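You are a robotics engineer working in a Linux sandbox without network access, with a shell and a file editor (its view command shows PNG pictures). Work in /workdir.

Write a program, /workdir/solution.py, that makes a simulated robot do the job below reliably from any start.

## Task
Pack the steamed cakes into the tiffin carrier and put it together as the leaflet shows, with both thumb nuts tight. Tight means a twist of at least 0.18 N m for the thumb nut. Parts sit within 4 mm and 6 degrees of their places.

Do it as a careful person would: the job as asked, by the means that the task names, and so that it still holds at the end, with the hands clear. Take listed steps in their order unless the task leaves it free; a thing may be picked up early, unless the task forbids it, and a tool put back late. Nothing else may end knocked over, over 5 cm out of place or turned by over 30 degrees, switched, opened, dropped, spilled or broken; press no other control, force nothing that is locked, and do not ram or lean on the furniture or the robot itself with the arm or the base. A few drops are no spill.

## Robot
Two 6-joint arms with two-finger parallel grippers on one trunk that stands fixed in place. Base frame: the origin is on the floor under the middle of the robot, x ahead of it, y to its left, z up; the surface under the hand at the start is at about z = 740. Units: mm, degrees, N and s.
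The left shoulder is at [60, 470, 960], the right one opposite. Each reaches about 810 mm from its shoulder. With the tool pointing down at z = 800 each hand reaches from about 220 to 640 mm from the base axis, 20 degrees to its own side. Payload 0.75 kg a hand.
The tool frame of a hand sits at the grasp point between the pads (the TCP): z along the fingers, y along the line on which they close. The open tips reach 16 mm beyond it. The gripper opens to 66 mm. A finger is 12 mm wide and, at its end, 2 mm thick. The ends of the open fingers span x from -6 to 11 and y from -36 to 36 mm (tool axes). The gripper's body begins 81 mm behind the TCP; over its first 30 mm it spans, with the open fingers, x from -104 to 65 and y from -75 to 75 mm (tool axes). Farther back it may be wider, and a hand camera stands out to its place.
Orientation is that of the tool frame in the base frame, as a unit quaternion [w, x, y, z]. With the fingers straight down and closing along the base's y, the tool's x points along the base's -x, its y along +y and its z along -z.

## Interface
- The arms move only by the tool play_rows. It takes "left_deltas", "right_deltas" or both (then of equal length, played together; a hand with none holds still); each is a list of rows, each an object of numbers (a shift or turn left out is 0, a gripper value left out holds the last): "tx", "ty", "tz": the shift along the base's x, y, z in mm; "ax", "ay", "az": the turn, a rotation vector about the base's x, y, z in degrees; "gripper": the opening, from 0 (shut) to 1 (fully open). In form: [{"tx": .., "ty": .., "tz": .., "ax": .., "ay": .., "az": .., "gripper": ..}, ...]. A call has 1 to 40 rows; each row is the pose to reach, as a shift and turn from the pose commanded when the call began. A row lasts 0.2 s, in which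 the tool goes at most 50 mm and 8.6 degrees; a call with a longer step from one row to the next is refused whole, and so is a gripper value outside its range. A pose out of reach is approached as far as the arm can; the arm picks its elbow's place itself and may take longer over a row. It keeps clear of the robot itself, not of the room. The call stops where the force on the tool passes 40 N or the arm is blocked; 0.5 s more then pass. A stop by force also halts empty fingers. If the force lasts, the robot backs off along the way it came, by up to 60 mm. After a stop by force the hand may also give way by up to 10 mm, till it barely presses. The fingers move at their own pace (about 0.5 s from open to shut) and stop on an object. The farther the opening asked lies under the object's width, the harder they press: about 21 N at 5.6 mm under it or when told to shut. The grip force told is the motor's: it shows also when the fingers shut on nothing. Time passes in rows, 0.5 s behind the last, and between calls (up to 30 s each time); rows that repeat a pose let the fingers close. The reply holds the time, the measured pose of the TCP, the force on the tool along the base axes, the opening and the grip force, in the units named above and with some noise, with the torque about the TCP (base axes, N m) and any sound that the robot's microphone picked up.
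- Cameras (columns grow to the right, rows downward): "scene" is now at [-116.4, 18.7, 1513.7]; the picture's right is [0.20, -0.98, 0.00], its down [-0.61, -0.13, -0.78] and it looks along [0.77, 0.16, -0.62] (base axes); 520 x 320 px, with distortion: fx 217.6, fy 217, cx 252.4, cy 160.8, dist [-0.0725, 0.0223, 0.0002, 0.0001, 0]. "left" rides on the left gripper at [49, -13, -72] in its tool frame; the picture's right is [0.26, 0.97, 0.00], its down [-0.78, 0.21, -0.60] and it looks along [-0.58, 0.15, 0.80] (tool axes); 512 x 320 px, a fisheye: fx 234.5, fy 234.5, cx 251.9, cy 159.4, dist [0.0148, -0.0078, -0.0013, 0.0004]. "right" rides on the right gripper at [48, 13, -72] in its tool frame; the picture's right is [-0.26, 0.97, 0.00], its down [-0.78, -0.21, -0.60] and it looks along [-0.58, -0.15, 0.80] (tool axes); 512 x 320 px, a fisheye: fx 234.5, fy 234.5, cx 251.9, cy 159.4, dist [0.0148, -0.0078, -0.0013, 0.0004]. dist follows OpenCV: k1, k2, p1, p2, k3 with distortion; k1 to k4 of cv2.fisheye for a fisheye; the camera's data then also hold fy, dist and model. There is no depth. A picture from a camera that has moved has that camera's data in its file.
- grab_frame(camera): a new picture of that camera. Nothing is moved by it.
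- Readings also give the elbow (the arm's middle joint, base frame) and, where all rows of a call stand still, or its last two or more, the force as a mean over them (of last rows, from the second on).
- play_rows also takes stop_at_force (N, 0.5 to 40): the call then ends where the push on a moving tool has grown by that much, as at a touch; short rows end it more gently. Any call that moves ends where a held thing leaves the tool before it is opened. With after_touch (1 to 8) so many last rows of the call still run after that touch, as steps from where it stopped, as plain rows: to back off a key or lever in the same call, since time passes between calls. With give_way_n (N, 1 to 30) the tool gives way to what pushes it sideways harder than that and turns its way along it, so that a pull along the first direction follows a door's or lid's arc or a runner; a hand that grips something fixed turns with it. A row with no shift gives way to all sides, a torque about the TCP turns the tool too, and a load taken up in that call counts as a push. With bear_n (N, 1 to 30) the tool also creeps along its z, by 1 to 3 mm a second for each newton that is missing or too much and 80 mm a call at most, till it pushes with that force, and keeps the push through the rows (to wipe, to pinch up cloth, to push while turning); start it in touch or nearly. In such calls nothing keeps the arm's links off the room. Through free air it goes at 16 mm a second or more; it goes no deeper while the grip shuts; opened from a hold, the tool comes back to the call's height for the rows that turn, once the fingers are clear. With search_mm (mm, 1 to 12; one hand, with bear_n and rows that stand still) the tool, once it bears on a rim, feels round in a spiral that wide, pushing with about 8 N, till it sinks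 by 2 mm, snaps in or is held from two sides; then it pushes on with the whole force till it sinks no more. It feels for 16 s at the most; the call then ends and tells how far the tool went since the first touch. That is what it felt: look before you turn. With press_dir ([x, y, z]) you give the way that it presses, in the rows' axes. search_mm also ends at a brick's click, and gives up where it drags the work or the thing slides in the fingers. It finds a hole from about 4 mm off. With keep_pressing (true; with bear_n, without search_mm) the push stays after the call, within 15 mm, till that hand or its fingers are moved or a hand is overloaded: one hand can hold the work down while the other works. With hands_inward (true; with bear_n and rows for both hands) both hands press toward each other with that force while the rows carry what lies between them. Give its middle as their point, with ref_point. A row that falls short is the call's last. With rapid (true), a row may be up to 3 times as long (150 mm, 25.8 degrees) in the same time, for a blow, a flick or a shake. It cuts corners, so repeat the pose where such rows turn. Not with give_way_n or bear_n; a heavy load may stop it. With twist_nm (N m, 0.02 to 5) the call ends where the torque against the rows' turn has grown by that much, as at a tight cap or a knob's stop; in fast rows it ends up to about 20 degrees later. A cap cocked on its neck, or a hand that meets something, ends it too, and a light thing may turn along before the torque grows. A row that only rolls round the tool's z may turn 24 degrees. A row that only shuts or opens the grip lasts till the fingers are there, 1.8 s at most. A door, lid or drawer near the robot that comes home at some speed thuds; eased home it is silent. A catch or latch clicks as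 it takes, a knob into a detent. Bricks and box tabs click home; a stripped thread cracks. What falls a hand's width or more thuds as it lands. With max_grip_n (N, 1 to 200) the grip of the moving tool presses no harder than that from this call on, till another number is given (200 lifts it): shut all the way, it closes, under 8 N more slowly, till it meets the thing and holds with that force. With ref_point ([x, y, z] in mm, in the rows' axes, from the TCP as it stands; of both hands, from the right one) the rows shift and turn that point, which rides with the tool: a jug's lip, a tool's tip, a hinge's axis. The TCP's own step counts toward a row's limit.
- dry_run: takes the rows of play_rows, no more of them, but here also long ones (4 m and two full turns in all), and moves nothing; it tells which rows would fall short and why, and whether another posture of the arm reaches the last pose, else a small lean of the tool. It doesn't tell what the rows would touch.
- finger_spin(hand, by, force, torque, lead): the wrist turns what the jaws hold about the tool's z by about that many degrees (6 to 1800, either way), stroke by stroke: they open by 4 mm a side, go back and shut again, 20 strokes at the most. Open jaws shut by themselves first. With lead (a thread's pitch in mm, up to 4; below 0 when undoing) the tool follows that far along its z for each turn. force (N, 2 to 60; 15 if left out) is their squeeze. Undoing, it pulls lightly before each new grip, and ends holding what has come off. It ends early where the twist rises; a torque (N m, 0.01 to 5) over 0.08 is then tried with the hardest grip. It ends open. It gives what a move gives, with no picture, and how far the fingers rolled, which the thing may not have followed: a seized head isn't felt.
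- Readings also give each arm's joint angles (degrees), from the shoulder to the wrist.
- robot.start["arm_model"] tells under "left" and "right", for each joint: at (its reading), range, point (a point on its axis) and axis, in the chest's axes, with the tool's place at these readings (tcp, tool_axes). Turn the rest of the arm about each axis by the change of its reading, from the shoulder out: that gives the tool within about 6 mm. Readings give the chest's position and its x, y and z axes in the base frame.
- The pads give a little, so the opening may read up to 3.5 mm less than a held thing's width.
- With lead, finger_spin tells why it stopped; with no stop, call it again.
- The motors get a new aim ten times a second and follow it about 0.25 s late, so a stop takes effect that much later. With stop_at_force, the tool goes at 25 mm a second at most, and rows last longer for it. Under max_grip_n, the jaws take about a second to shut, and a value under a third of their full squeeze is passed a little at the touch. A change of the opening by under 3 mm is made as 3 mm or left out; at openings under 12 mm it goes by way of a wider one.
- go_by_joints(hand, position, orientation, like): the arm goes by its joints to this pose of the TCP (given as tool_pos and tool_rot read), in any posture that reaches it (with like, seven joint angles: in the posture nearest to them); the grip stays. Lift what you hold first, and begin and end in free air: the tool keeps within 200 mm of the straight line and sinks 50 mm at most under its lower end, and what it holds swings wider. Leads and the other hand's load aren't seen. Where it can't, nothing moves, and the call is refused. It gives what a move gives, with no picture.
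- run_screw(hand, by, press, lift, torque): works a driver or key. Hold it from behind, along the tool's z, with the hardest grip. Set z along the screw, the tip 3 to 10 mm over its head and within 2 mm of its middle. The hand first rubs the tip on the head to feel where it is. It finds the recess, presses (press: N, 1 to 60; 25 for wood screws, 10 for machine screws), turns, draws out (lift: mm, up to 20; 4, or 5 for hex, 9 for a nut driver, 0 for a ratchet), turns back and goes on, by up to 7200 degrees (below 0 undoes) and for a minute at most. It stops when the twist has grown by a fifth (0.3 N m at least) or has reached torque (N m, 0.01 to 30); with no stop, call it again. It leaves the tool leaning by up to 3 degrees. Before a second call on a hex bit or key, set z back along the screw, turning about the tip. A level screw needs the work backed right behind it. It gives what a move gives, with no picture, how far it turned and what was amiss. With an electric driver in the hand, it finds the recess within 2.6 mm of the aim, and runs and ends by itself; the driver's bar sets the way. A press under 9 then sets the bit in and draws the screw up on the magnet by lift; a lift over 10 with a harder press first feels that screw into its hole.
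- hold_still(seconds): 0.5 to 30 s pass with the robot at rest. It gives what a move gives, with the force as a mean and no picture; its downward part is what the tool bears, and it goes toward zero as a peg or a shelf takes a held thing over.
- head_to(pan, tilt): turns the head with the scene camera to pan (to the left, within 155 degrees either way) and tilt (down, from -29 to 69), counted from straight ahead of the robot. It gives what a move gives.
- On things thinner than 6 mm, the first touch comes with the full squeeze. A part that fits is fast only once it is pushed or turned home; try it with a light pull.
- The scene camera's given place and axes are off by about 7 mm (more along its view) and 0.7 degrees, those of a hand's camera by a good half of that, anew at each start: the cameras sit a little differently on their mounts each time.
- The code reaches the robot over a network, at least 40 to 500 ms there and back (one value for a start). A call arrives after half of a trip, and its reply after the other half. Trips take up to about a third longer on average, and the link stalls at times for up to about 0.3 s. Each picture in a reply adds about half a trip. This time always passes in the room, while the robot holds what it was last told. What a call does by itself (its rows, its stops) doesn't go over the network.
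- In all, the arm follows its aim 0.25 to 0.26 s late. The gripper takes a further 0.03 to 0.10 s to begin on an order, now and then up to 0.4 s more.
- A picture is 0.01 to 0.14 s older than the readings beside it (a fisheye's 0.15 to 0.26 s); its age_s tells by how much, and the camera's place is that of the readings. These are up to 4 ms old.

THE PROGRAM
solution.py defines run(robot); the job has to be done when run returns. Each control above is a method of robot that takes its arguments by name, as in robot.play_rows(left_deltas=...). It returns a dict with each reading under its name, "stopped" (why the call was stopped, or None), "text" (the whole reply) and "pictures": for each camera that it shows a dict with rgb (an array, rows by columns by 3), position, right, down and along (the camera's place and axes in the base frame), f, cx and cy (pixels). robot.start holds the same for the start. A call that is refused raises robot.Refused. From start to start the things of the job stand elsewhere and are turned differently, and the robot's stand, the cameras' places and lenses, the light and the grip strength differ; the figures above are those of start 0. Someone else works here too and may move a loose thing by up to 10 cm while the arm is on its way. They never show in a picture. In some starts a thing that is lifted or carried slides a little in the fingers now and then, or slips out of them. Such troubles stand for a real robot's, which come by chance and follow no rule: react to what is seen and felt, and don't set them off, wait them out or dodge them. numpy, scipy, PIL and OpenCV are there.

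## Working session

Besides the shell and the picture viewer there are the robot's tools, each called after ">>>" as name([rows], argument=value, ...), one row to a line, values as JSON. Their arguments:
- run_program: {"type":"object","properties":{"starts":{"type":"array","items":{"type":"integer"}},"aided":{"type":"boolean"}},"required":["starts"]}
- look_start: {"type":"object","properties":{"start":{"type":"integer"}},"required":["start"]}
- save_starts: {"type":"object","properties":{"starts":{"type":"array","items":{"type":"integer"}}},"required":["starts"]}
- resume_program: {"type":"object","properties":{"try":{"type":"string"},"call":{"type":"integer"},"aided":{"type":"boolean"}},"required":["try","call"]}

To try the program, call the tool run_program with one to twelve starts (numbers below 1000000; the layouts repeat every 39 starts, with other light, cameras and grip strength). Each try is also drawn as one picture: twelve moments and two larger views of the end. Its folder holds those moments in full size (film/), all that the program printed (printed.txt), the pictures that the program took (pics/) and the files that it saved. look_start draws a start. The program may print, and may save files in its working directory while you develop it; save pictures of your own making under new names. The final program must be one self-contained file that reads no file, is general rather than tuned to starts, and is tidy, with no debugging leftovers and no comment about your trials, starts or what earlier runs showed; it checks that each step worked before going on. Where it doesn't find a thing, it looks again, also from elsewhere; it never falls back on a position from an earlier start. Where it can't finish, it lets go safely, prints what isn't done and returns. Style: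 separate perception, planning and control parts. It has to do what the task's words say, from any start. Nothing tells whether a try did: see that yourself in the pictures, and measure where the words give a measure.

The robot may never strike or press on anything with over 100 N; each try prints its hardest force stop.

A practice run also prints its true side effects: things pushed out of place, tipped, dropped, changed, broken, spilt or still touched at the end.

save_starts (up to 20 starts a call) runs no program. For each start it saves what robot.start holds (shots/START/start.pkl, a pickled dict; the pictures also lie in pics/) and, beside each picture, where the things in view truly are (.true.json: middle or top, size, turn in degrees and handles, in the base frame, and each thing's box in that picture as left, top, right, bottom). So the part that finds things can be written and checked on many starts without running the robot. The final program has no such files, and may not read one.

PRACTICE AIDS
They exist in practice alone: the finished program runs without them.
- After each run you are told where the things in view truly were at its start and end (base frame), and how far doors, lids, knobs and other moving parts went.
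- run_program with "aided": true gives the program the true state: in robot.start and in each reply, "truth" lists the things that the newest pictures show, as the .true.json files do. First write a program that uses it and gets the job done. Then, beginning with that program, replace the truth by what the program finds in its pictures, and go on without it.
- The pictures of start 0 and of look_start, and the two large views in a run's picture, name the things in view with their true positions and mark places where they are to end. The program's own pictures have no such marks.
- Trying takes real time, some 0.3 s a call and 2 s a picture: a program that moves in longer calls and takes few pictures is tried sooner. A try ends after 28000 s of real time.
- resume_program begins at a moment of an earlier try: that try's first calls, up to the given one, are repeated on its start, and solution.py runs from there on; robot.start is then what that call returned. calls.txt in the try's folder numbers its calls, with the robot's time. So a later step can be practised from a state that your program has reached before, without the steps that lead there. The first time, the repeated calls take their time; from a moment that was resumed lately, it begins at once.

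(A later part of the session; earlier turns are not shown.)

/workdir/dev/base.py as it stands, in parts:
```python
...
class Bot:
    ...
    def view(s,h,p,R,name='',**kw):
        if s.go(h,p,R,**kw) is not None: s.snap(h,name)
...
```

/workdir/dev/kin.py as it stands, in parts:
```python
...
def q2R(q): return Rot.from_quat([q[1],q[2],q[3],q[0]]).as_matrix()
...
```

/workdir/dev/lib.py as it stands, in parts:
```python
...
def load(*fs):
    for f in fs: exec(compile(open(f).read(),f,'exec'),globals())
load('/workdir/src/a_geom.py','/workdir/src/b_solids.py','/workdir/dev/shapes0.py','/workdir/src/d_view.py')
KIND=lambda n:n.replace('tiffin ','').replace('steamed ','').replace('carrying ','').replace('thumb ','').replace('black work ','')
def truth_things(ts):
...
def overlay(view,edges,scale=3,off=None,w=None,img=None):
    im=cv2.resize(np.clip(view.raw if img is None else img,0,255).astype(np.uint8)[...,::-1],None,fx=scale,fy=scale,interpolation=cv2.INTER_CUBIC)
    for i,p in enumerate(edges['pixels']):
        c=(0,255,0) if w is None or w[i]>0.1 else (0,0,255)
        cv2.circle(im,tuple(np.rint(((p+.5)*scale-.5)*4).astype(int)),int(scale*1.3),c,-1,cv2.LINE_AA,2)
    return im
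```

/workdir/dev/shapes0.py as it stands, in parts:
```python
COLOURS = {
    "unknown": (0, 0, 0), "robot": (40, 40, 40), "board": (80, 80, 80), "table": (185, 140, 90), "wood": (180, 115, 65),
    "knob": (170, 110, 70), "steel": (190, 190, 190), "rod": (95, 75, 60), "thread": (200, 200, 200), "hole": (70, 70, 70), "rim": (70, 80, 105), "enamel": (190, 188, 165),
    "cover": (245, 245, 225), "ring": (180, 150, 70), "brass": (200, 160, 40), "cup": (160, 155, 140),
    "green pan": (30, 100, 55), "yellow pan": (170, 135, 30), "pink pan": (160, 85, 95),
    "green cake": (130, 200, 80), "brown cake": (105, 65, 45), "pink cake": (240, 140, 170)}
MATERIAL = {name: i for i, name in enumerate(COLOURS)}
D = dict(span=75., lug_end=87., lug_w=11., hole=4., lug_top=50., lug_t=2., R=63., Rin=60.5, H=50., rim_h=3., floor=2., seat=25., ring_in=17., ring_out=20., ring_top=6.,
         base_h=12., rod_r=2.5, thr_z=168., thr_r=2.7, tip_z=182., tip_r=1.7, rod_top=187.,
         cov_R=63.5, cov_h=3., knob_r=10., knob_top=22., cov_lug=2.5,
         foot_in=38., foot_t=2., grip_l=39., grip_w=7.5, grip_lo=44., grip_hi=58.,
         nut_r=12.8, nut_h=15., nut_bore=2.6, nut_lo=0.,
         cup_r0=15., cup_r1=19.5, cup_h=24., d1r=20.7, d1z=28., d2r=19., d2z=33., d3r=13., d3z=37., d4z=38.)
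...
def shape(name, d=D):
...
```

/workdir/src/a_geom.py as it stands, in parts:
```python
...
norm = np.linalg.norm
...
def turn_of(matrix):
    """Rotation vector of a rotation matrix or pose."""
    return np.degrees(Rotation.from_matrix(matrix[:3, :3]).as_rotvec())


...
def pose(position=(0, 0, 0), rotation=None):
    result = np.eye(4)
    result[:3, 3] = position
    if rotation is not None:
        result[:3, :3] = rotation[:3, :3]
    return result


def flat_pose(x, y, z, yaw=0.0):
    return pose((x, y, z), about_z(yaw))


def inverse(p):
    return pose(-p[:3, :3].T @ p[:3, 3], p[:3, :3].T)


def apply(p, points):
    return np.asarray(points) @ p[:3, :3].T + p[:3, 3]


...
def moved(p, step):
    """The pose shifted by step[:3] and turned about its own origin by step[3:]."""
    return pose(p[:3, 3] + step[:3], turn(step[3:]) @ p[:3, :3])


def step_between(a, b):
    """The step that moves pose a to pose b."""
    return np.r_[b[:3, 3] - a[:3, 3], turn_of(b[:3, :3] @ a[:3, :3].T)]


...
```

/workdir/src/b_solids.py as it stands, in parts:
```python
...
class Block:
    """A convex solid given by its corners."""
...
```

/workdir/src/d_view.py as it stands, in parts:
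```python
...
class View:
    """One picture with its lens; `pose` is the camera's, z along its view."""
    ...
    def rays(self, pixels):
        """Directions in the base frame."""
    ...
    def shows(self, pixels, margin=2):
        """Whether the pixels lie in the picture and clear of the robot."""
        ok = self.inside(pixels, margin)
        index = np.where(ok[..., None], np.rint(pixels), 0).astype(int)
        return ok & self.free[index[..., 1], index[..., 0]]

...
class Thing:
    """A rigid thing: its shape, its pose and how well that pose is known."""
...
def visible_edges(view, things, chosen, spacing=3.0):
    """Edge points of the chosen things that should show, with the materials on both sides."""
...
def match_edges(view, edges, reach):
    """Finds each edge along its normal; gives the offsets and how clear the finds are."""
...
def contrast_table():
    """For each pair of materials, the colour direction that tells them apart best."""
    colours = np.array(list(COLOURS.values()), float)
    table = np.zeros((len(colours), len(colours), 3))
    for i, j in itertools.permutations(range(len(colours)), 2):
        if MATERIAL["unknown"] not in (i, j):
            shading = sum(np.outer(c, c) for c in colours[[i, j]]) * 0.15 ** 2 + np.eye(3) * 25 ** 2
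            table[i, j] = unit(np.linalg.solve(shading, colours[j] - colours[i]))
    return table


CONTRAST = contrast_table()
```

View /workdir/v/a.png

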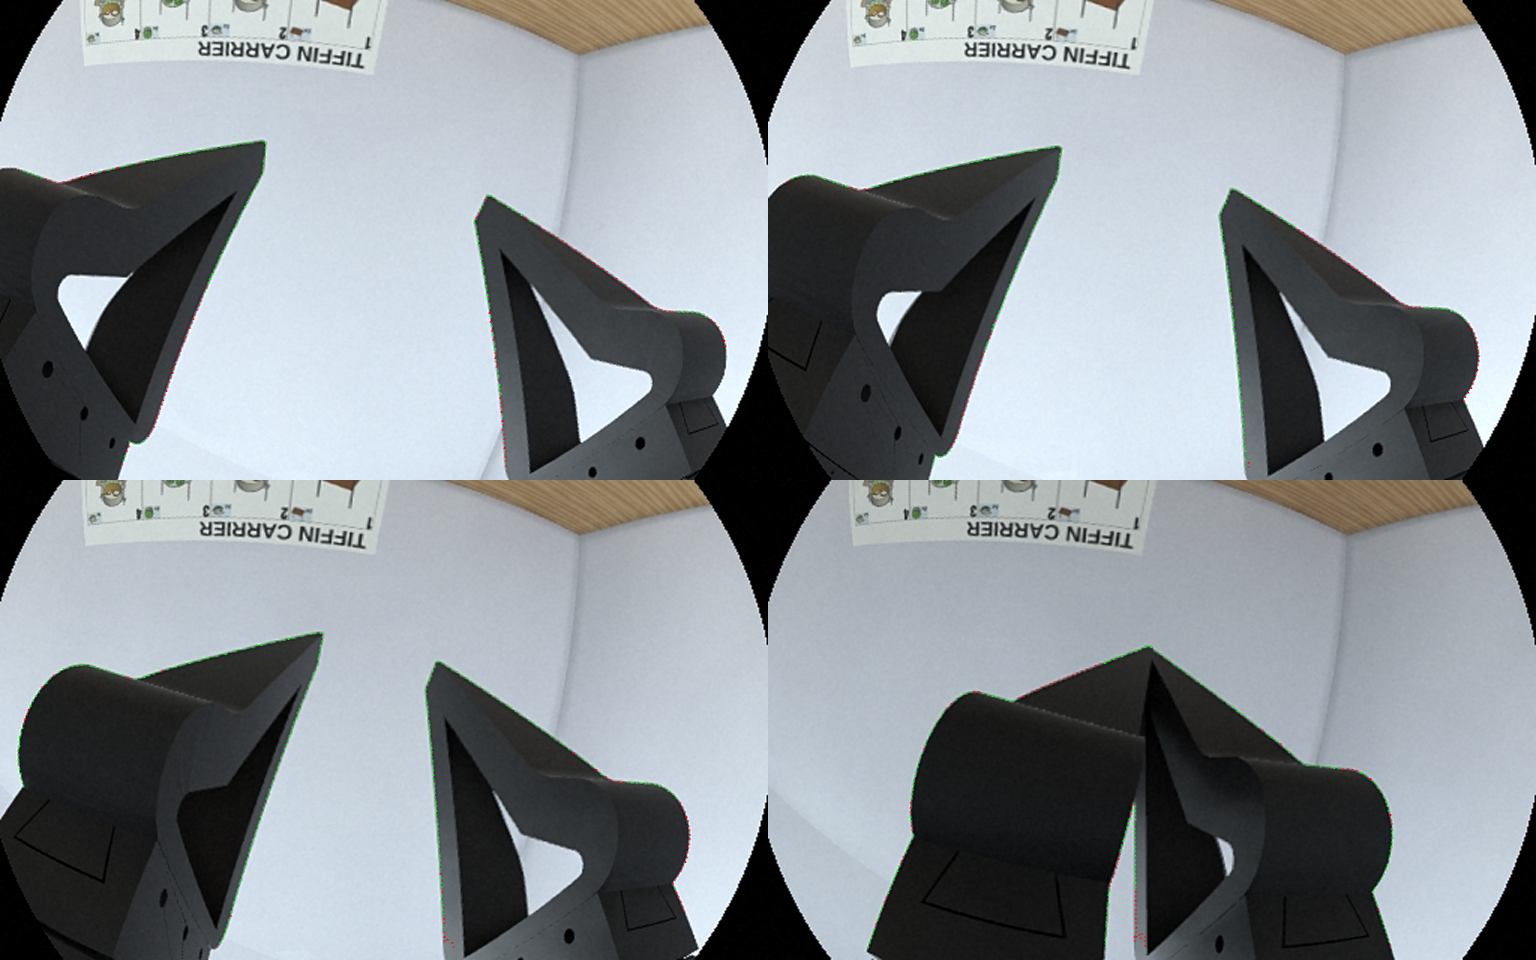

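```bash
cd /workdir; cat >> dev/shapes0.py <<'E'
FINGER = [[(9, 0, 16), (-2.3, 0, 16), (9, 1, 16), (-2.3, 1, 16), (15.8, 8.7, -11), (-6.9, 9.3, -11.3), (24.6, 20.8, -46.1),
           (24.6, 2.4, -46.1), (-22.9, 18, -58.1), (-22.9, 5.8, -58.1)],
          [(20.8 + 9.1 * np.cos(a), y, -51.9 + 9.1 * np.sin(a)) for a in np.radians(range(0, 360, 30)) for y in (6.7, 22.6)],
          list(itertools.product((-18, 23.5), (5.7, 22.2), (-85, -60.9)))]
FINGERS = {side: [Block(np.array(piece) * [1, side, 1], "robot") for piece in FINGER] for side in (-1, 1)}
E
python3 - <<'E'
s=open('/workdir/src/d_view.py').read()
s=s.replace('''        if MATERIAL["unknown"] not in (i, j):
''','''        if MATERIAL["unknown"] not in (i, j) or MATERIAL["robot"] in (i, j):
''')
s+='''class Fit:
    """Fits the camera's pose and the poses of some things to one picture.

    `spreads` maps a thing (or the view itself) to how far it may be from its present pose:
    six standard deviations, of shifts and turns in base axes, or a 6 x k matrix of such modes.
    `landmarks` are matched but stay put, `carried` things ride with the camera, and the other
    `things` only hide what lies behind them.
    """

    def __init__(self, view, things, spreads, landmarks=(), carried=()):
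        self.view, self.things, self.carried = view, list(things), list(carried)
        self.free = list(spreads)
        self.modes = [np.diag(s)[:, np.flatnonzero(s)] if np.ndim(s) == 1 else s for s in spreads.values()]
        self.ends = np.cumsum([0] + [m.shape[1] for m in self.modes])
        self.chosen = [i for i, t in enumerate(self.things) if t in spreads or t in landmarks]
        self.first = {item: item.pose for item in [view] + self.things}
        self.x = np.zeros(self.ends[-1])
        self.covariance = np.eye(len(self.x))
        self.edges, self.weight, self.error = None, None, None

    def set(self, x):
        self.x = x
        for item, start in self.first.items():
            item.pose = start
        for item, modes, a, b in zip(self.free, self.modes, self.ends, self.ends[1:]):
            item.pose = moved(item.pose, modes @ x[a:b])
        for thing in self.carried:
            thing.pose = self.view.pose @ inverse(self.first[self.view]) @ thing.pose

    def project(self, edges):
        poses = np.array([thing.pose for thing in self.things])[edges["owner"]]
        return self.view.project(np.einsum("nij,nj->ni", poses[:, :3, :3], edges["local"]) + poses[:, :3, 3])

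    def jacobian(self, edges):
        x, base, columns = self.x, self.project(edges), []
        for nudge in np.eye(len(x)) * 1e-3:
            self.set(x + nudge)
            columns.append((self.project(edges) - base) * 1e3)
        self.set(x)
        return np.stack(columns, -1) if columns else np.zeros((len(base), 2, 0))

    def search(self, particles=800):
        """Looks for the best match anywhere within the spreads."""
        edges = visible_edges(self.view, self.things, self.chosen)
        count = len(edges["owner"])
        if count < 8:
            return self
        edges = {key: value[::count // 300 + 1] for key, value in edges.items()}
        slopes = self.jacobian(edges)
        reach = int(np.clip(2.5 * np.percentile(norm(slopes, axis=2), 80), 6, 45))
        maps = edge_maps(self.view, edges, reach)
        count, rng = len(maps), np.random.default_rng(0)
        stiffness = np.einsum("nik,nil->kl", slopes, slopes) / count
        crowd = np.vstack([np.zeros(len(self.x)), 1.2 * rng.normal(size=(3 * particles, len(self.x)))])
        for blur in [b for b in (7, 5, 4, 3, 2, 1.5, 1, 0.7) if b <= 0.4 * reach]:
            size = 2 * int(0.6 * blur) + 1
            stack = cv2.dilate(maps.reshape(-1, maps.shape[2]), np.ones((size, size), np.uint8))
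            stack = cv2.GaussianBlur(stack, (0, 0), 0.5 * blur).reshape(maps.shape)
            shape_of_steps = np.linalg.cholesky(np.linalg.inv(stiffness / (0.5 * blur) ** 2 + 6 * np.eye(len(self.x))))
            for _ in range(3):
                at = np.clip(np.rint(slopes.reshape(2 * count, -1) @ crowd.T).astype(int) + reach, 0, 2 * reach)
                score = stack[np.arange(count)[:, None], at[1::2], at[::2]].mean(0)
                best = crowd[np.argsort(0.002 * ((crowd + self.x) ** 2).sum(1) - score)[:particles // 16]]
                crowd = np.vstack([best, np.repeat(best, 15, 0) + rng.normal(size=(15 * len(best), len(self.x))) @ shape_of_steps.T])
        self.set(self.x + crowd[0])
        return self

    def refine(self, reaches=(4, 3, 2, 2)):
        """Pulls the edges onto the picture's, paying less and less heed to strays."""
        for reach in reaches:
            edges = visible_edges(self.view, self.things, self.chosen)
            offset, clearness = match_edges(self.view, edges, reach)
            slopes = np.einsum("ni,nik->nk", edges["normal"], self.jacobian(edges))
            step = np.zeros(len(self.x))
            for scale in (0.6 * reach, 0.4 * reach, 0.3 * reach):
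                error = offset - slopes @ step
                weight = clearness / (1 + (error / scale) ** 2) ** 2
                self.covariance = np.linalg.inv(slopes.T * weight @ slopes + np.eye(len(step)))
                step = self.covariance @ (slopes.T @ (weight * offset) - self.x)
            self.set(self.x + step)
            self.edges, self.weight, self.error = edges, clearness, offset - slopes @ step
        return self

    def support(self, thing, *materials):
        """How many of a thing's expected edge points were found, and which share of them."""
        mine = self.edges["owner"] == self.things.index(thing)
        if materials:
            mine &= np.isin(self.edges["material"], [MATERIAL[m] for m in materials]).any(1)
        found = int((mine & (self.weight > 0.3) & (np.abs(self.error) < 1.2)).sum())
        return found, found / max(mine.sum(), 1)

    def doubt(self, item):
        """Standard deviations of an item's fitted pose."""
        i = self.free.index(item)
        part = slice(self.ends[i], self.ends[i + 1])
        return np.sqrt(np.diag(self.modes[i] @ self.covariance[part, part] @ self.modes[i].T))


def edge_maps(view, edges, reach):
    """For each edge point, a map of how much the picture around it looks like that edge."""
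    smooth = cv2.GaussianBlur(view.image, (0, 0), 0.8)
    slopes = np.dstack([cv2.Sobel(smooth, cv2.CV_32F, 1, 0), cv2.Sobel(smooth, cv2.CV_32F, 0, 1)]) / 8
    slopes /= norm(slopes, axis=2, keepdims=True) + 4
    grid = np.dstack(np.meshgrid(*map(np.arange, view.raw.shape[1::-1])))
    seen = view.shows(grid)
    padded = np.pad(slopes * seen[..., None], ((reach, reach), (reach, reach), (0, 0)))
    hidden = np.pad(~seen, reach, constant_values=True)
    maps = []
    for (u, v), normal, pair in zip(np.rint(edges["pixels"]).astype(int), edges["normal"], edges["material"]):
        window = np.s_[v:v + 2 * reach + 1, u:u + 2 * reach + 1]
        across = padded[window][..., :3] * np.float32(normal[0]) + padded[window][..., 3:] * np.float32(normal[1])
        expected = CONTRAST[tuple(pair)].astype(np.float32)
        likeness = np.maximum(across @ expected, 0) ** 2 if expected.any() else 0.6 * (across ** 2).sum(2)
        maps.append(np.where(hidden[window], 0.12, likeness))
    return np.array(maps, np.float32)


def finger_things(tool, gap):
    return [Thing("finger", tool @ pose((0, side * gap / 2, 0)), FINGERS[side]) for side in (-1, 1)]


def mask_fingers(view, tool, gap):
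    """Marks the pixels that the fingers cover, with a margin."""
    covered = np.zeros(view.raw.shape[:2], np.uint8)
    for finger in finger_things(tool, gap):
        for solid in finger.solids:
            outline = cv2.convexHull(np.rint(view.project(apply(finger.pose, solid.samples[0]))).astype(np.int32))
            cv2.fillConvexPoly(covered, outline, 1)
    view.free = cv2.dilate(covered, np.ones((7, 7), np.uint8)) == 0


'''
open('/workdir/src/d_view.py','w').write(s)
s=open('/workdir/dev/shapes0.py').read()
s=s.replace('"unknown": (0, 0, 0)','"unknown": (150, 150, 150)')
open('/workdir/dev/shapes0.py','w').write(s)
E
cat > dev/t1.py <<'E'
import sys; sys.path.insert(0,'dev')
from lib import *
from kin import q2R
import time
res={'left':[],'right':[]}; ims=[]
for s in range(39):
    d=pickle.load(open(f'shots/{s}/start.pkl','rb'))
    for h in res:
        v=View(d['pictures'][h]); T=pose(d[h+'_tool_pos'],q2R(d[h+'_tool_rot']))
        v.pose=inverse(T)@v.pose; m0=v.pose.copy()
        fs=finger_things(np.eye(4),d[h+'_finger_gap'])
        t=time.time(); f=Fit(v,fs,{v:[3,3,3,.4,.4,.4]},fs).search().refine()
        st=step_between(m0,v.pose); res[h].append(np.r_[st,m0[:3,3],turn_of(m0)])
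        if s<4: print(s,h,np.round(st,1),f.support(fs[0]),f.support(fs[1]),np.round(f.doubt(v),2),time.time()-t); ims.append(overlay(v,f.edges,1.5,w=f.weight*(abs(f.error)<1.2)))
for h in res: print(h,np.round(np.mean(res[h],0),2),np.round(np.std(res[h],0),2))
cv2.imwrite('v/a.png',np.vstack([np.hstack(ims[0:2]),np.hstack(ims[4:6])]))
E
python3 dev/t1.py
```

```text
0 left [-1.7 -0.4 -4.1  0.1 -1.3  0.1] (140, np.float64(0.8588957055214724)) (128, np.float64(0.6037735849056604)) [0.12 0.25 0.19 0.13 0.1  0.09] 0.14353299140930176
0 right [-1.4 -3.3  4.   0.4 -0.8  0.3] (95, np.float64(0.49222797927461137)) (143, np.float64(0.7688172043010753)) [0.11 0.24 0.17 0.14 0.1  0.1 ] 0.13430452346801758
1 left [-1.4  1.1  3.6  0.  -1.1 -0.4] (148, np.float64(0.7872340425531915)) (139, np.float64(0.7128205128205128)) [0.11 0.25 0.2  0.14 0.1  0.1 ] 0.12110185623168945
1 right [ 4.2  2.1 -1.8 -0.4 -0.5  0.5] (143, np.float64(0.7079207920792079)) (136, np.float64(0.8947368421052632)) [0.16 0.34 0.2  0.16 0.11 0.13] 0.11358141899108887
2 left [ 4.2 -2.5 -6.3  0.1 -0.8 -0.4] (144, np.float64(0.9113924050632911)) (141, np.float64(0.6778846153846154)) [0.14 0.34 0.19 0.15 0.1  0.13] 0.12453675270080566
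2 right [ 4.9 -1.6 -5.7 -0.1 -0.6  0.7] (138, np.float64(0.6634615384615384)) (146, np.float64(0.8902439024390244)) [0.13 0.33 0.22 0.16 0.11 0.13] 0.13110852241516113
3 left [ 3.4 -0.4 -3.2 -0.4 -0.9  0.1] (150, np.float64(0.9036144578313253)) (148, np.float64(0.6981132075471698)) [0.13 0.34 0.21 0.17 0.11 0.13] 0.11687445640563965
3 right [ 1.5  2.1  0.4 -0.3 -0.6  0.2] (144, np.float64(0.7164179104477612)) (135, np.float64(0.8333333333333334)) [0.11 0.3  0.17 0.15 0.1  0.12] 0.11172175407409668
left [ 1.840e+00 -3.400e-01 -1.390e+00  3.000e-02 -7.900e-01 -2.700e-01
  4.834e+01 -1.284e+01 -7.214e+01 -3.115e+01 -2.398e+01  7.241e+01] [2.73 2.34 3.55 0.24 0.4  0.23 0.46 0.43 0.32 0.08 0.08 0.07]
right [  1.98   0.16   0.48  -0.11  -0.78   0.28  48.32  12.77 -73.03 -25.69
 -33.34 100.83] [3.05 2.16 3.99 0.18 0.39 0.2  0.45 0.39 0.2  0.06 0.08 0.07]
```

View /workdir/v/a.png

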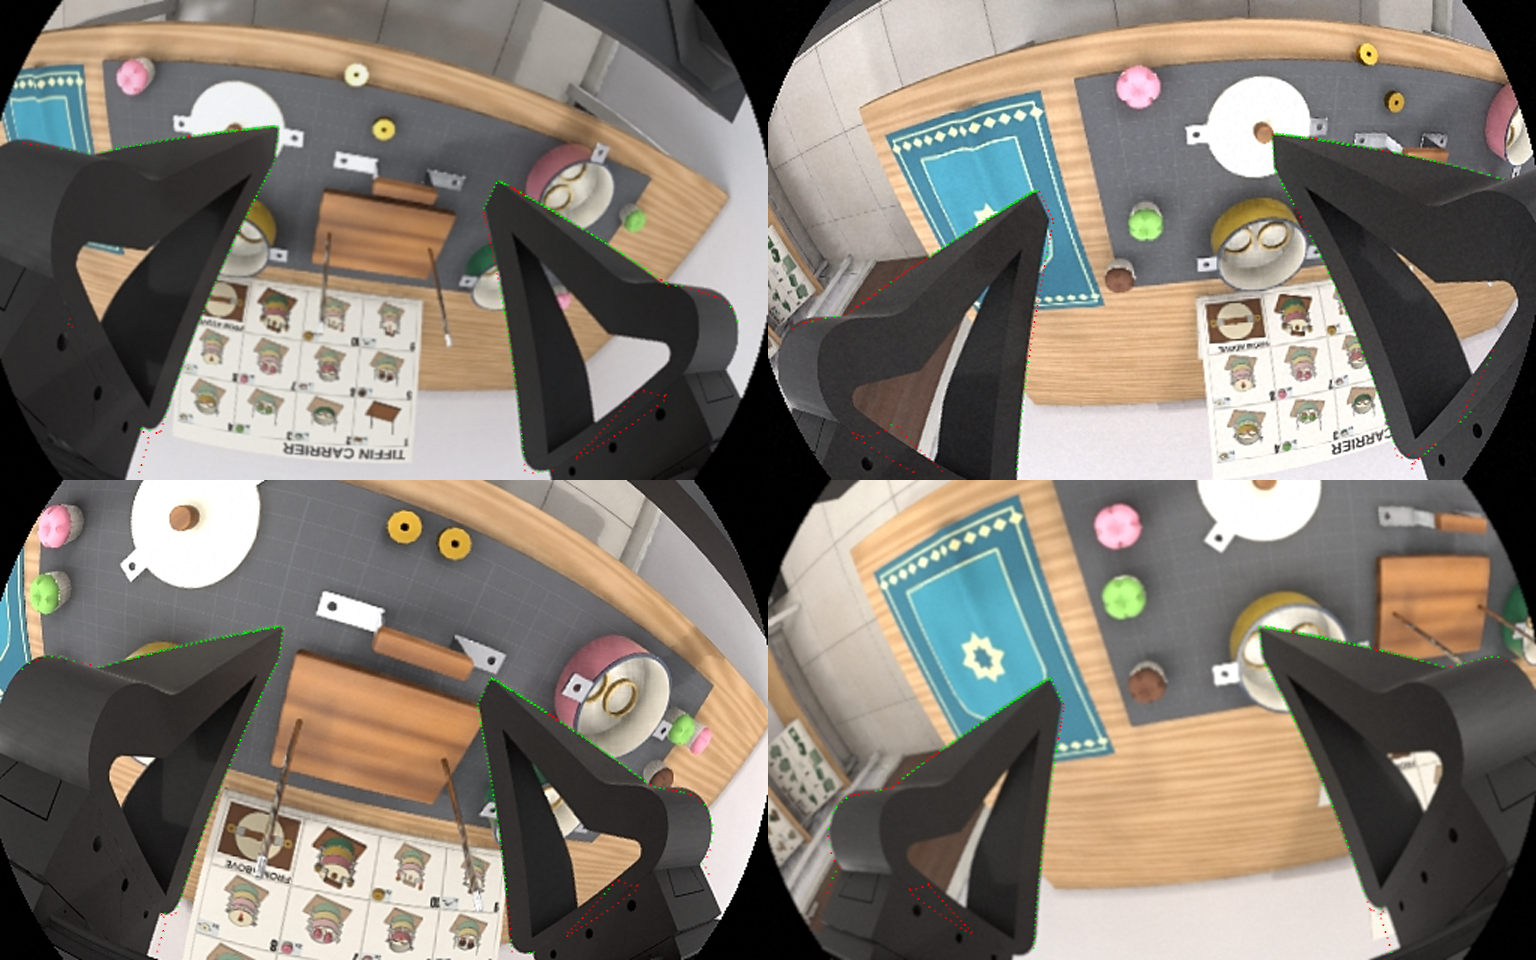

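```bash
cd /workdir; cat > dev/fitfinger2.py <<'E'
import sys; sys.path.insert(0,'dev')
import lib
from lib import *
from kin import q2R
x0=dict(xa=7.5,xb=-3.8,ta=1.0,ia=0.,z1=-11.0,x1=14.,t1=8.7,z2=-46.1,x2=23.,t2=20.8,i2=2.4,zb=-58.1,xd=-24.5,td=18.0,id=5.8,kx=19.,kz=-51.9,kr=9.1,k0=6.7,k1=22.6,bx0=-19.5,bx1=22,bz=-60.9,b0=5.7,b1=22.2,z3=-11.3,x3=-8.4,t3=9.3,z4=-28,x4=19,t4=15,z5=2,x5=-7.5,i5=0.)
names=list(x0); x0=np.array(list(x0.values()),float)
def pts(x):
    g=type('G',(),dict(zip(names,x)))
    A=[(g.xa,g.ia,16),(g.xb,g.ia,16),(g.xa,g.ta,16),(g.xb,g.ta,16),(g.x1,g.t1,g.z1),(g.x3,g.t3,g.z3),(g.x4,g.t4,g.z4),(g.x5,g.i5,g.z5),(g.x2,g.t2,g.z2),(g.x2,g.i2,g.z2),(g.xd,g.td,g.zb),(g.xd,g.id,g.zb)]
    a=np.radians(np.arange(0,360,30))
    K=[(g.kx+g.kr*np.cos(t),y,g.kz+g.kr*np.sin(t)) for t in a for y in (g.k0,g.k1)]
    B=list(itertools.product((g.bx0,g.bx1),(g.b0,g.b1),(-85,g.bz)))
    return [np.array(p) for p in (A,K,B)]
items=[]  # view, gap, mount id, weight
mounts=[]
for s in range(39):
    d=pickle.load(open(f'shots/{s}/start.pkl','rb'))
    for h in ('left','right'):
        v=View(d['pictures'][h]); T=pose(d[h+'_tool_pos'],q2R(d[h+'_tool_rot'])); v.pose=inverse(T)@v.pose
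        items.append([v,d[h+'_finger_gap'],len(mounts),0.5]); mounts.append(v.pose.copy())
d=pickle.load(open('runs/006_start15/log.pkl','rb'))
for l in d['log']:
    if l['name']=='fingers': items.append([View(l['pic']),l['last'][l['cam']+'_finger_gap'],30+(l['cam']=='right'),1.5])
M=np.zeros((len(mounts),6)); x=x0.copy(); sig=np.array([3,3,3.5,.25,.25,.25])
for it in range(6):
    P=[p[ConvexHull(p).vertices] for p in pts(x)]
    lib.FINGERS={side:[Block(p*[1,side,1],'robot') for p in P] for side in(-1,1)}
    obs=[]
    for v,gap,m,w in items:
        fs=finger_things(np.eye(4),gap); v.pose=moved(mounts[m],M[m])
        if it==0:
            Fit(v,fs,{v:sig},fs).search().refine(); 
            if w<1: M[m]=step_between(mounts[m],v.pose)
        e=visible_edges(v,fs,[0,1],5); off,cl=match_edges(v,e,4); k=cl>.6
        X=np.array([apply(fs[o].pose,p) for o,p in zip(e['owner'],e['local'])])
        obs.append(((e['pixels']+off[:,None]*e['normal'])[k],norm(X-v.pose[:3,3],axis=1)[k]))
    def res(x,M):
        E=[ConvexHull(p).equations for p in pts(x)]; out=[]
        for (v,gap,m,w),(c,dep) in zip(items,obs):
            v.pose=moved(mounts[m],M[m]); ts=dep[:,None]+np.arange(-5,5.1,.5); p=v.pose[:3,3]+v.rays(c)[:,None]*ts[...,None]
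            p[...,1]=np.abs(p[...,1])-gap/2
            out.append((np.min([(p@q[:,:3].T+q[:,3]).max(-1) for q in E],0)/ts*234).min(1))
        return np.concatenate(out)
    r=res(x,M); mi=np.concatenate([np.full(len(o[0]),i[2]) for i,o in zip(items,obs)]); W=np.concatenate([np.full(len(o[0]),i[3]) for i,o in zip(items,obs)])**2/(1+(r/1.2)**2)
    J=np.zeros((len(r),len(x)+M.size),np.float32)
    for k in range(len(x)): J[:,k]=(res(x+.1*np.eye(len(x))[k],M)-res(x-.1*np.eye(len(x))[k],M))/.2
    for k in range(6): J[np.arange(len(r)),len(x)+6*mi+k]=(res(x,M+.02*np.eye(6)[k])-r)/.02
    pr=np.r_[np.full(len(x),1/3),np.tile(1/sig,len(M))*3]**2; dev=np.r_[x-x0,M.ravel()]
    st=-np.linalg.solve((J.T*W)@J+np.diag(pr),J.T@(W*r)+pr*dev); x=x+st[:len(x)]; M=M+st[len(x):].reshape(-1,6)
    print(it,np.round(np.percentile(abs(r),[50,90]),2),np.round(M.mean(0),2),np.round(M.std(0),2),flush=True)
print(dict(zip(names,np.round(x,1).tolist()))); print(np.round(M[30:32],2)); print(np.round(M[::2].mean(0),2),np.round(M[1::2].mean(0),2))
p=pts(x)[0]; print(np.round(p[ConvexHull(p).vertices],1).tolist())
E
time python3 dev/fitfinger2.py
```

```text
0 [0.36 1.73] [-0.12 -0.08 -0.11 -0.02 -0.03  0.  ] [3.   2.22 3.61 0.05 0.07 0.09]
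1 [0.35 1.4 ] [-0.07 -0.08 -0.05 -0.01  0.   -0.  ] [3.   2.21 3.55 0.05 0.06 0.06]
2 [0.36 1.21] [-0.08 -0.07 -0.06 -0.01 -0.    0.  ] [2.98 2.22 3.51 0.06 0.07 0.07]
3 [0.33 1.24] [-0.13 -0.06 -0.11 -0.    0.    0.  ] [2.97 2.21 3.48 0.05 0.07 0.05]
4 [0.34 1.16] [-0.13 -0.06 -0.17  0.   -0.    0.  ] [2.97 2.21 3.46 0.05 0.07 0.07]
5 [0.32 1.14] [-0.18 -0.06 -0.23 -0.    0.    0.  ] [2.96 2.21 3.43 0.05 0.07 0.07]
{'xa': 8.4, 'xb': -1.6, 'ta': 0.5, 'ia': -0.3, 'z1': -11.0, 'x1': 14.0, 't1': 8.7, 'z2': -49.4, 'x2': 23.1, 't2': 20.5, 'i2': 5.1, 'zb': -57.2, 'xd': -25.1, 'td': 18.5, 'id': 5.7, 'kx': 17.9, 'kz': -51.0, 'kr': 10.1, 'k0': 6.9, 'k1': 22.5, 'bx0': -18.6, 'bx1': 21.2, 'bz': -60.7, 'b0': 6.8, 'b1': 22.0, 'z3': -11.3, 'x3': -8.4, 't3': 9.3, 'z4': -32.8, 'x4': 19.9, 't4': 16.8, 'z5': 1.0, 'x5': -6.7, 'i5': 0.9}
[[-0.64  2.06 -1.22  0.22  0.21 -0.16]
 [-5.82 -0.61  3.61 -0.13 -0.47  0.14]]
[-0.31  0.07 -1.    0.02  0.01 -0.04] [-0.06 -0.19  0.54 -0.03  0.    0.05]
[[8.4, -0.3, 16.0], [-1.6, -0.3, 16.0], [8.4, 0.5, 16.0], [-1.6, 0.5, 16.0], [-8.4, 9.3, -11.3], [19.9, 16.8, -32.8], [-6.7, 0.9, 1.0], [23.1, 20.5, -49.4], [23.1, 5.1, -49.4], [-25.1, 18.5, -57.2], [-25.1, 5.7, -57.2]]
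real	1m12.282s
user	1m22.398s
sys	0m1.431s
```

```bash
cd /workdir; python3 - <<'E'
s=open('dev/shapes0.py').read()
s=s[:s.index('FINGER = ')]+'''FINGER = [[(8.4, -0.3, 16), (-1.6, -0.3, 16), (8.4, 0.5, 16), (-1.6, 0.5, 16), (-8.4, 9.3, -11.3), (19.9, 16.8, -32.8),
           (-6.7, 0.9, 1), (23.1, 20.5, -49.4), (23.1, 5.1, -49.4), (-25.1, 18.5, -57.2), (-25.1, 5.7, -57.2)],
          [(17.9 + 10.1 * np.cos(a), y, -51 + 10.1 * np.sin(a)) for a in np.radians(range(0, 360, 30)) for y in (6.9, 22.5)],
          list(itertools.product((-18.6, 21.2), (6.8, 22), (-85, -60.7)))]
FINGERS = {side: [Block(np.array(piece) * [1, side, 1], "robot") for piece in FINGER] for side in (-1, 1)}
'''
open('dev/shapes0.py','w').write(s)
E
cat >> dev/lib.py <<'E'
from kin import q2R
NOM={}
def mount_of(d,h):
    v=View(d['pictures'][h]); T=pose(d[h+'_tool_pos'],q2R(d[h+'_tool_rot'])); v.pose=inverse(T)@v.pose; m0=v.pose.copy()
    fs=finger_things(np.eye(4),d[h+'_finger_gap']); Fit(v,fs,{v:[3,3,3.5,.2,.2,.2]},fs).search().refine()
    return m0,v.pose.copy()
def hand_view(l,mounts):
    h=l['cam']; v=View(l['pic']); m0,m=mounts[h]; v.tool_read=v.pose@inverse(m0); v.pose=v.tool_read@m; v.mount=m; v.read=v.pose.copy()
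    mask_fingers(v,v.tool_read,l['last'][h+'_finger_gap']); return v
def sheet(ims,cols,name='v/a.png'):
    ims=list(ims)
    while len(ims)%cols: ims.append(ims[0]*0)
    cv2.imwrite(name,np.vstack([np.hstack(ims[i:i+cols]) for i in range(0,len(ims),cols)]))
E
cat > dev/ba.py <<'E'
import sys; sys.path.insert(0,'dev')
import lib
from lib import *
st=pickle.load(open('shots/15/start.pkl','rb')); mounts={h:mount_of(st,h) for h in('left','right')}
d=pickle.load(open('runs/005_start15/log.pkl','rb'))
base=truth_things(d['truth']+sum([l['truth'] for l in d['log'][:3]],[]))
base=[t for t in base if not t.tilted]
gp=[t for t in base if t.kind=='green pan'][0]; gp2=Thing('green pan',flat_pose(565,424,749,82))
allth=base+[gp2]
for t in allth: t.p0=t.pose.copy()
views=[]
for i,l in enumerate(d['log'][:24]):
    v=hand_view(l,mounts); tg=[t for t in l['truth'] if 'green tiffin' in t['name']]
    v.th=[gp2 if (t is gp and i>=7) else t for t in base]; v.l=l
    lm=[t for t in v.th if t.kind!='table']
    f=Fit(v,v.th,{v:[7,7,7,2.5,2.5,2.5]},lm).search().refine((5,4,3,2)); views.append(v)
    print(i,l['cam'],np.round(step_between(v.tool_read,v.pose@inverse(v.mount)),1),np.round(np.mean((f.weight>.3)&(abs(f.error)<1.2)),2), tg[0]['centre'] if tg else '')
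names=list(D); x0=np.array([D[k] for k in names]); x=x0.copy()
def setdims(x):
    dd=dict(zip(names,x))
    for t in allth: t.solids=shape(t.kind,dd)
def locs(v,e):
    out=np.zeros_like(e['local'])
    for o in np.unique(e['owner']):
        t=v.th[o]; P=np.vstack([s.edges(apply(inverse(t.pose),v.pose[:3,3]))[0] for s in t.solids]); k=e['owner']==o
        out[k]=P[np.minimum(e['serial'][k],len(P)-1)]
    bad=norm(out-e['local'],axis=1)>.2
    out[bad]=e['local'][bad]
    return out
for it,reach in enumerate((6,6,5,4,4,3,3,2,2)):
    setdims(x); N=len(x)+3*len(allth)+6*len(views); H=np.zeros((N,N)); g=np.zeros(N); data=[]
    for v in views:
        lm=[t for t in v.th if t.kind!='table']
        f=Fit(v,v.th,{v:np.ones(6),**{t:[1,1,0,0,0,1] for t in lm}}); e=visible_edges(v,v.th,f.chosen); off,cl=match_edges(v,e,reach)
        data.append((f,e,off,cl,np.einsum('ni,nik->nk',e['normal'],f.jacobian(e)),lm,np.zeros((len(off),len(x)))))
    for k in range(len(x)):
        setdims(x+0.004*np.eye(len(x))[k])
        for v,(f,e,off,cl,J,lm,Jd) in zip(views,data):
            Jd[:,k]=np.einsum('ni,ni->n',e['normal'],f.project({**e,'local':locs(v,e)})-e['pixels'])/.004
    for vi,(v,(f,e,off,cl,J,lm,Jd)) in enumerate(zip(views,data)):
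        idx=np.r_[np.arange(len(x)),len(x)+3*len(allth)+6*vi+np.arange(6),np.concatenate([len(x)+3*allth.index(t)+np.arange(3) for t in lm])]
        A=np.c_[Jd,J]; w=cl/(1+(off/(.5*reach))**2)**2; H[np.ix_(idx,idx)]+=A.T*w@A; g[idx]+=A.T@(w*off)
    pr=1/np.r_[np.full(len(x),2.),np.concatenate([[.4,.4,.4] if t.kind not in('frame','board','handle') else [.05,.05,.05] for t in allth]),np.tile([7,7,7,3,3,3],len(views))]**2
    for k in('lug_end','R','H','rod_top','cov_R','knob_top','grip_hi','lug_w'): pr[names.index(k)]=1/.05**2
    dev=np.r_[x-x0,np.concatenate([step_between(t.p0,t.pose)[[0,1,5]] for t in allth]),np.zeros(6*len(views))]
    s=np.linalg.solve(H+np.diag(pr),g-pr*dev); x=x+s[:len(x)]
    for i,t in enumerate(allth): a=s[len(x)+3*i:][:3]; t.pose=moved(t.pose,np.array([a[0],a[1],0,0,0,a[2]]))
    for i,v in enumerate(views): v.pose=moved(v.pose,s[len(x)+3*len(allth)+6*i:][:6])
    print(it,np.median(np.concatenate([abs(q[2][q[3]>.3]) for q in data])))
print(dict(zip(names,np.round(x,1).tolist())))
print([(t.kind,np.round(step_between(t.p0,t.pose)[[0,1,5]],1).tolist()) for t in allth])
pickle.dump([(v.l['cam'],v.l['last'],v.tool_read,v.pose@inverse(v.mount)) for v in views],open('dev/poses005.pkl','wb'))
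sheet([overlay(views[i],data[i][1],1.7,w=data[i][3]*(abs(data[i][2])<1.2)) for i in (4,8,13,18,20,23)],2)
E
time python3 dev/ba.py
```

```text
0 left [-1.5 -0.8 -1.4 -1.9 -1.2 -5.2] 0.73 [555.0, 426.0, 774.0]
1 left [ 1.7 -0.4 -0.8 -2.8 -0.  -4.7] 0.55 [555.0, 426.0, 774.0]
2 left [-1.3 -0.7  1.2 -3.  -1.3 -4.7] 0.46 [555.0, 426.0, 774.0]
3 left [-1.5 -1.5  1.6  0.2 -0.8 -5.6] 0.55 [555.0, 426.0, 774.0]
4 left [-1.2  0.2  1.5  0.2 -0.6 -5.5] 0.53 [555.0, 426.0, 774.0]
5 left [-1.3 -0.9  0.6 -0.1  0.1 -5.6] 0.5 [555.0, 426.0, 774.0]
6 left [-2.5 -0.7 -0.2  1.9 -2.1 -5.5] 0.67 [555.0, 426.0, 774.0]
7 left [-1.9 -0.1  0.1  0.1 -2.2 -5.9] 0.34 [565.0, 424.0, 774.0]
8 left [ 0.1  1.  -0.1 -0.3 -1.3 -5.8] 0.42 [565.0, 424.0, 774.0]
9 left [ 2.2  0.1 -2.5  0.7 -1.3 -5.4] 0.67 [565.0, 424.0, 774.0]
10 left [ 7.6  2.8 -1.5  0.7  0.7 -5. ] 0.64 [565.0, 424.0, 774.0]
11 left [-1.9 -1.7  3.3  1.3 -0.8 -5.4] 0.75 [565.0, 424.0, 774.0]
12 left [-0.8 -3.1  0.  -0.  -1.  -5.5] 0.8 [565.0, 424.0, 774.0]
13 left [-2.5 -4.8  1.   3.2 -0.3 -4.6] 0.79 [565.0, 424.0, 774.0]
14 left [-2.2 -1.7 -0.  -0.4 -1.  -5.6] 0.72 [565.0, 424.0, 774.0]
15 left [-0.5 -1.8  0.3 -1.4 -0.7 -5.4] 0.8 [565.0, 424.0, 774.0]
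16 left [-1.  -1.8 -0.8 -1.3 -0.7 -5.4] 0.81 [565.0, 424.0, 774.0]
17 left [-1.5 -2.1 -0.4 -0.5 -0.9 -5.6] 0.64 [565.0, 424.0, 774.0]
18 left [-2.7 -1.7 -1.5 -0.8 -0.9 -5.7] 0.64 [565.0, 424.0, 774.0]
19 left [-9.3 -4.3  1.   1.4  0.1 -5.7] 0.6 [565.0, 424.0, 774.0]
20 left [-1.4  0.   0.8 -0.2 -1.  -5.5] 0.68 [565.0, 424.0, 774.0]
21 right [ 1.6 -9.6  5.2 -1.4  4.1  2.4] 0.85 [565.0, 424.0, 774.0]
22 right [  3.9 -11.    5.7  -1.8   4.2   2.2] 0.78 [565.0, 424.0, 774.0]
23 right [  3.9 -12.8   1.2  -2.5   3.3   1.1] 0.73 [565.0, 424.0, 774.0]
0 0.6251309599390359
1 0.4476010848886406
2 0.3737628262145639
3 0.35064547740719726
4 0.3411052646817777
5 0.34397433516347975
6 0.3463059451203808
7 0.339952938900188
8 0.32972933090164225
{'span': 76.3, 'lug_end': 87.0, 'lug_w': 10.9, 'hole': 4.1, 'lug_top': 49.5, 'lug_t': -0.1, 'R': 63.1, 'Rin': 59.5, 'H': 49.8, 'rim_h': 2.5, 'floor': 5.8, 'seat': 27.1, 'ring_in': 19.2, 'ring_out': 24.3, 'ring_top': 6.2, 'base_h': 13.7, 'rod_r': 2.8, 'thr_z': 170.7, 'thr_r': 3.2, 'tip_z': 183.6, 'tip_r': 1.8, 'rod_top': 187.0, 'cov_R': 63.5, 'cov_h': 2.2, 'knob_r': 10.4, 'knob_top': 22.0, 'cov_lug': 2.6, 'foot_in': 35.7, 'foot_t': 2.5, 'grip_l': 37.8, 'grip_w': 8.7, 'grip_lo': 43.4, 'grip_hi': 58.0, 'nut_r': 12.7, 'nut_h': 13.6, 'nut_bore': 2.8, 'nut_lo': 3.5, 'cup_r0': 17.6, 'cup_r1': 20.9, 'cup_h': 22.2, 'd1r': 21.6, 'd1z': 24.6, 'd2r': 20.2, 'd2z': 32.3, 'd3r': 16.4, 'd3z': 36.4, 'd4z': 38.0}
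[('frame', [0.1, -0.0, -0.0]), ('green pan', [0.6, 0.8, -0.2]), ('green cake', [0.1, -0.3, 0.0]), ('yellow pan', [0.2, -0.5, 0.1]), ('brown cake', [0.4, 0.8, 0.0]), ('brown cake', [-0.1, -0.7, -0.0]), ('pink pan', [-0.3, 0.6, -0.2]), ('pink cake', [-0.0, -0.6, 0.0]), ('cover', [-0.1, -0.8, -0.0]), ('handle', [-0.0, 0.0, 0.0]), ('nut', [0.6, -0.4, 0.0]), ('nut', [-0.3, 0.1, -0.0]), ('board', [-0.1, 0.0, 0.0]), ('table', [0.0, 0.0, 0.0]), ('green pan', [0.2, 0.6, 0.0])]
real	0m32.516s
user	0m37.979s
sys	0m0.308s
```

View /workdir/v/a.png

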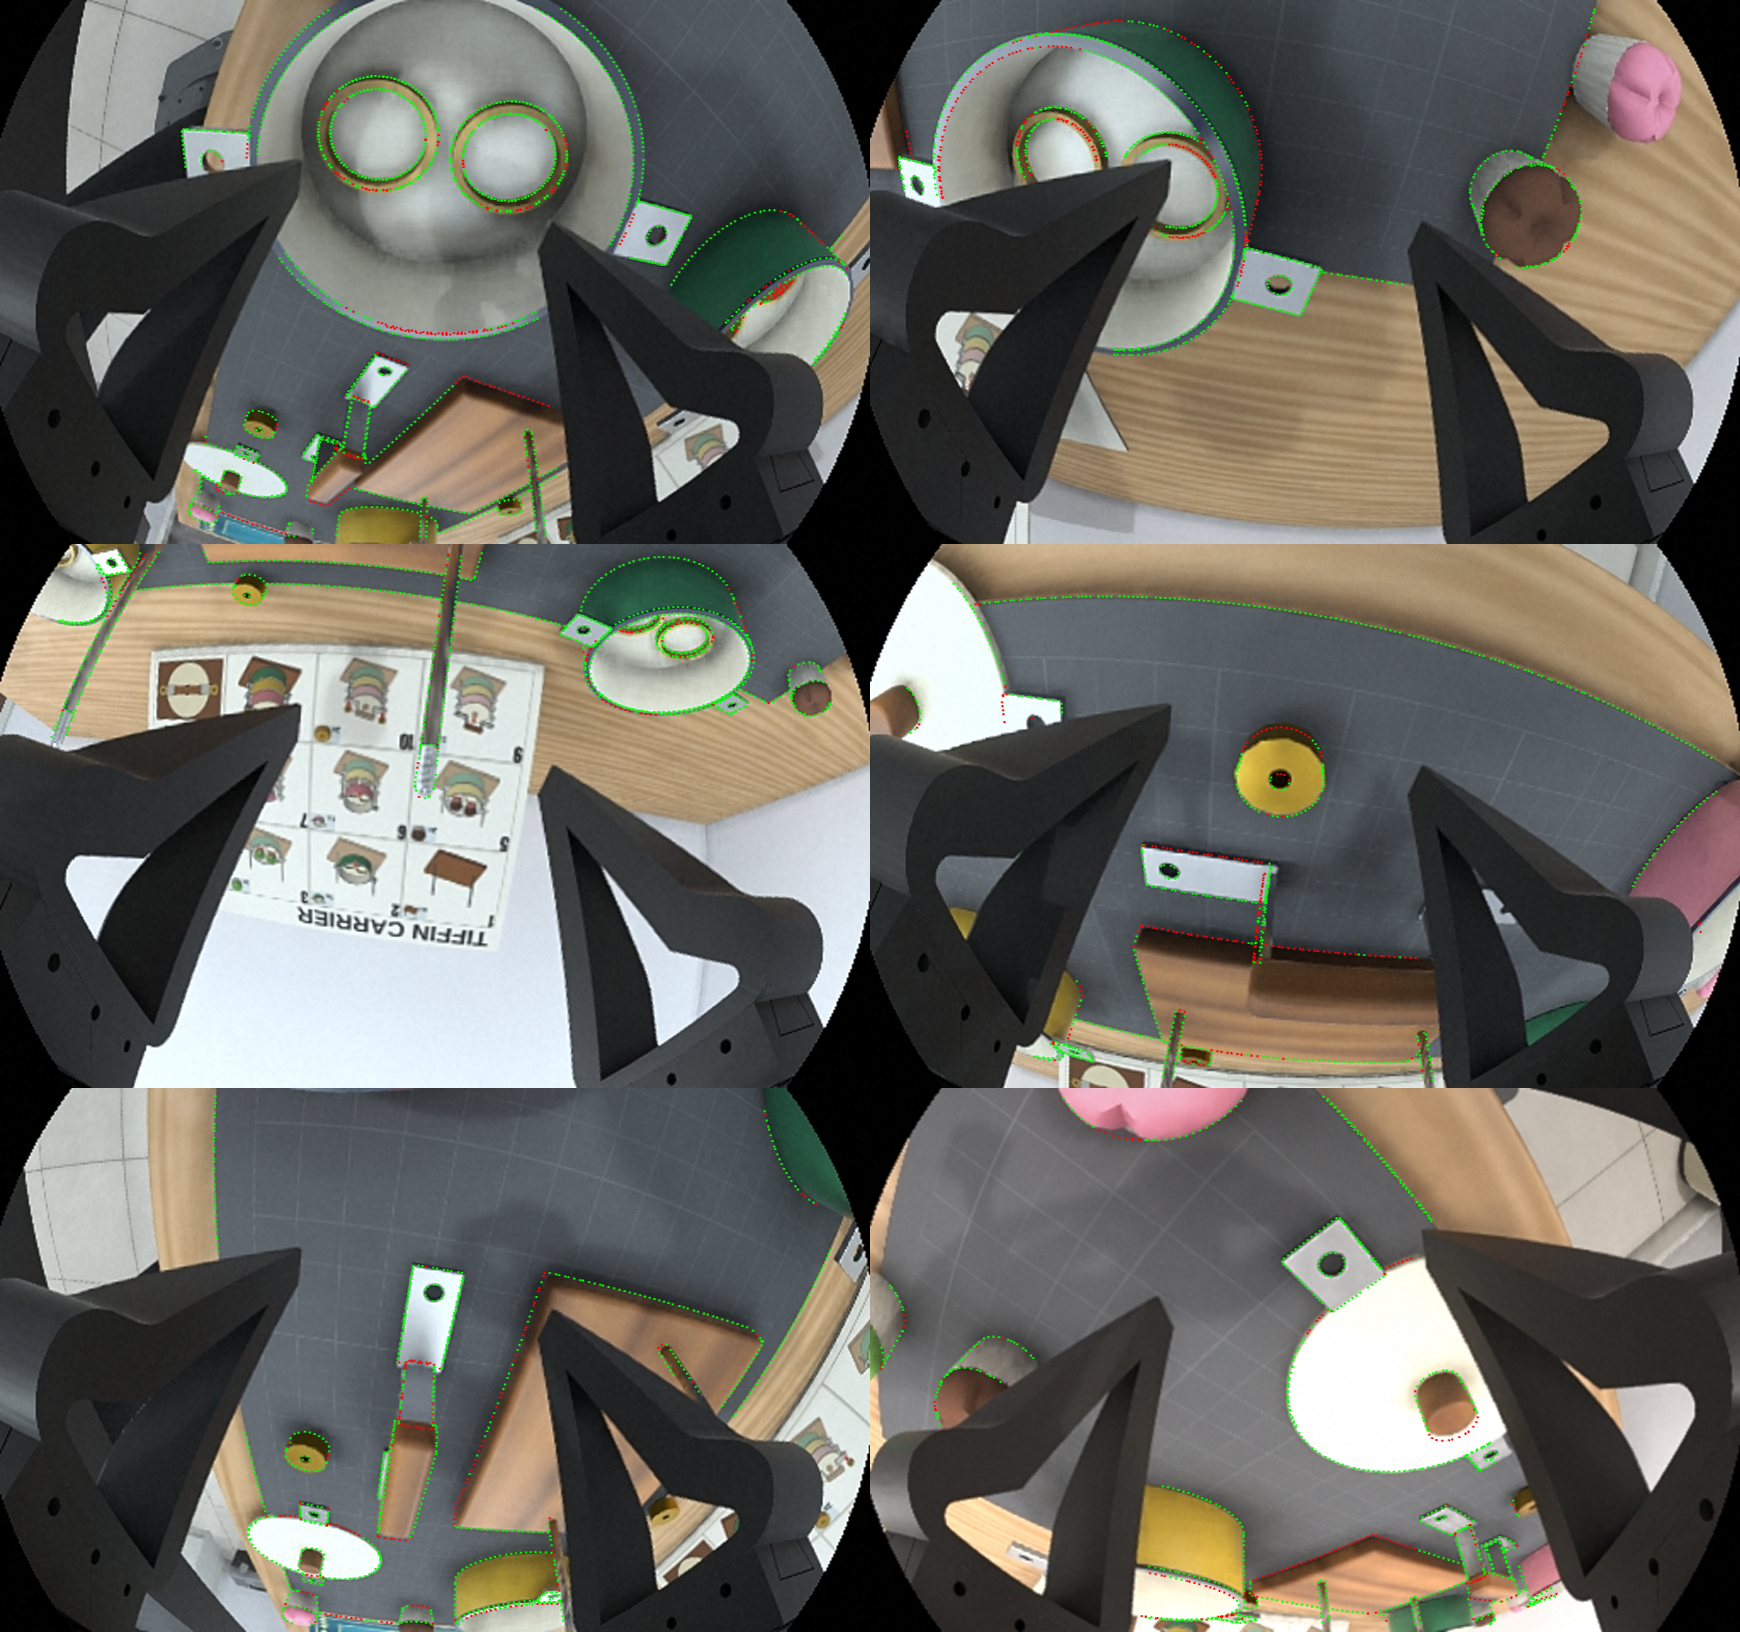

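```bash
cd /workdir; python3 - <<'E'
import cv2,numpy as np
P='runs/005_start15/pics/'
def c(f,x,y,w=70,s=6,g=1):
    im=cv2.imread(P+f+'.png')[max(y-w//2,0):,max(x-w//2,0):][:w,:w]
    return cv2.resize((255*(im/255.)**g).astype(np.uint8),(420,420),interpolation=cv2.INTER_CUBIC)
ims=[c('037_left',251,135,50),c('034_left',252,110,50),c('049_left',241,135,70,g=.6),c('052_left',115,90,70,g=.6),
c('009_left',245,50,100),c('009_left',225,215,70),c('020_left',285,125,90),c('018_left',280,30,100,g=.7),
c('067_right',335,185,80),c('052_left',265,190,110,g=.6),c('027_left',290,150,170,g=.7),c('056_left',245,190,150,g=.6)]
cv2.imwrite('v/a.png',np.vstack([np.hstack(ims[i:i+4]) for i in (0,4,8)]))
E
```

```text
(no output)
```

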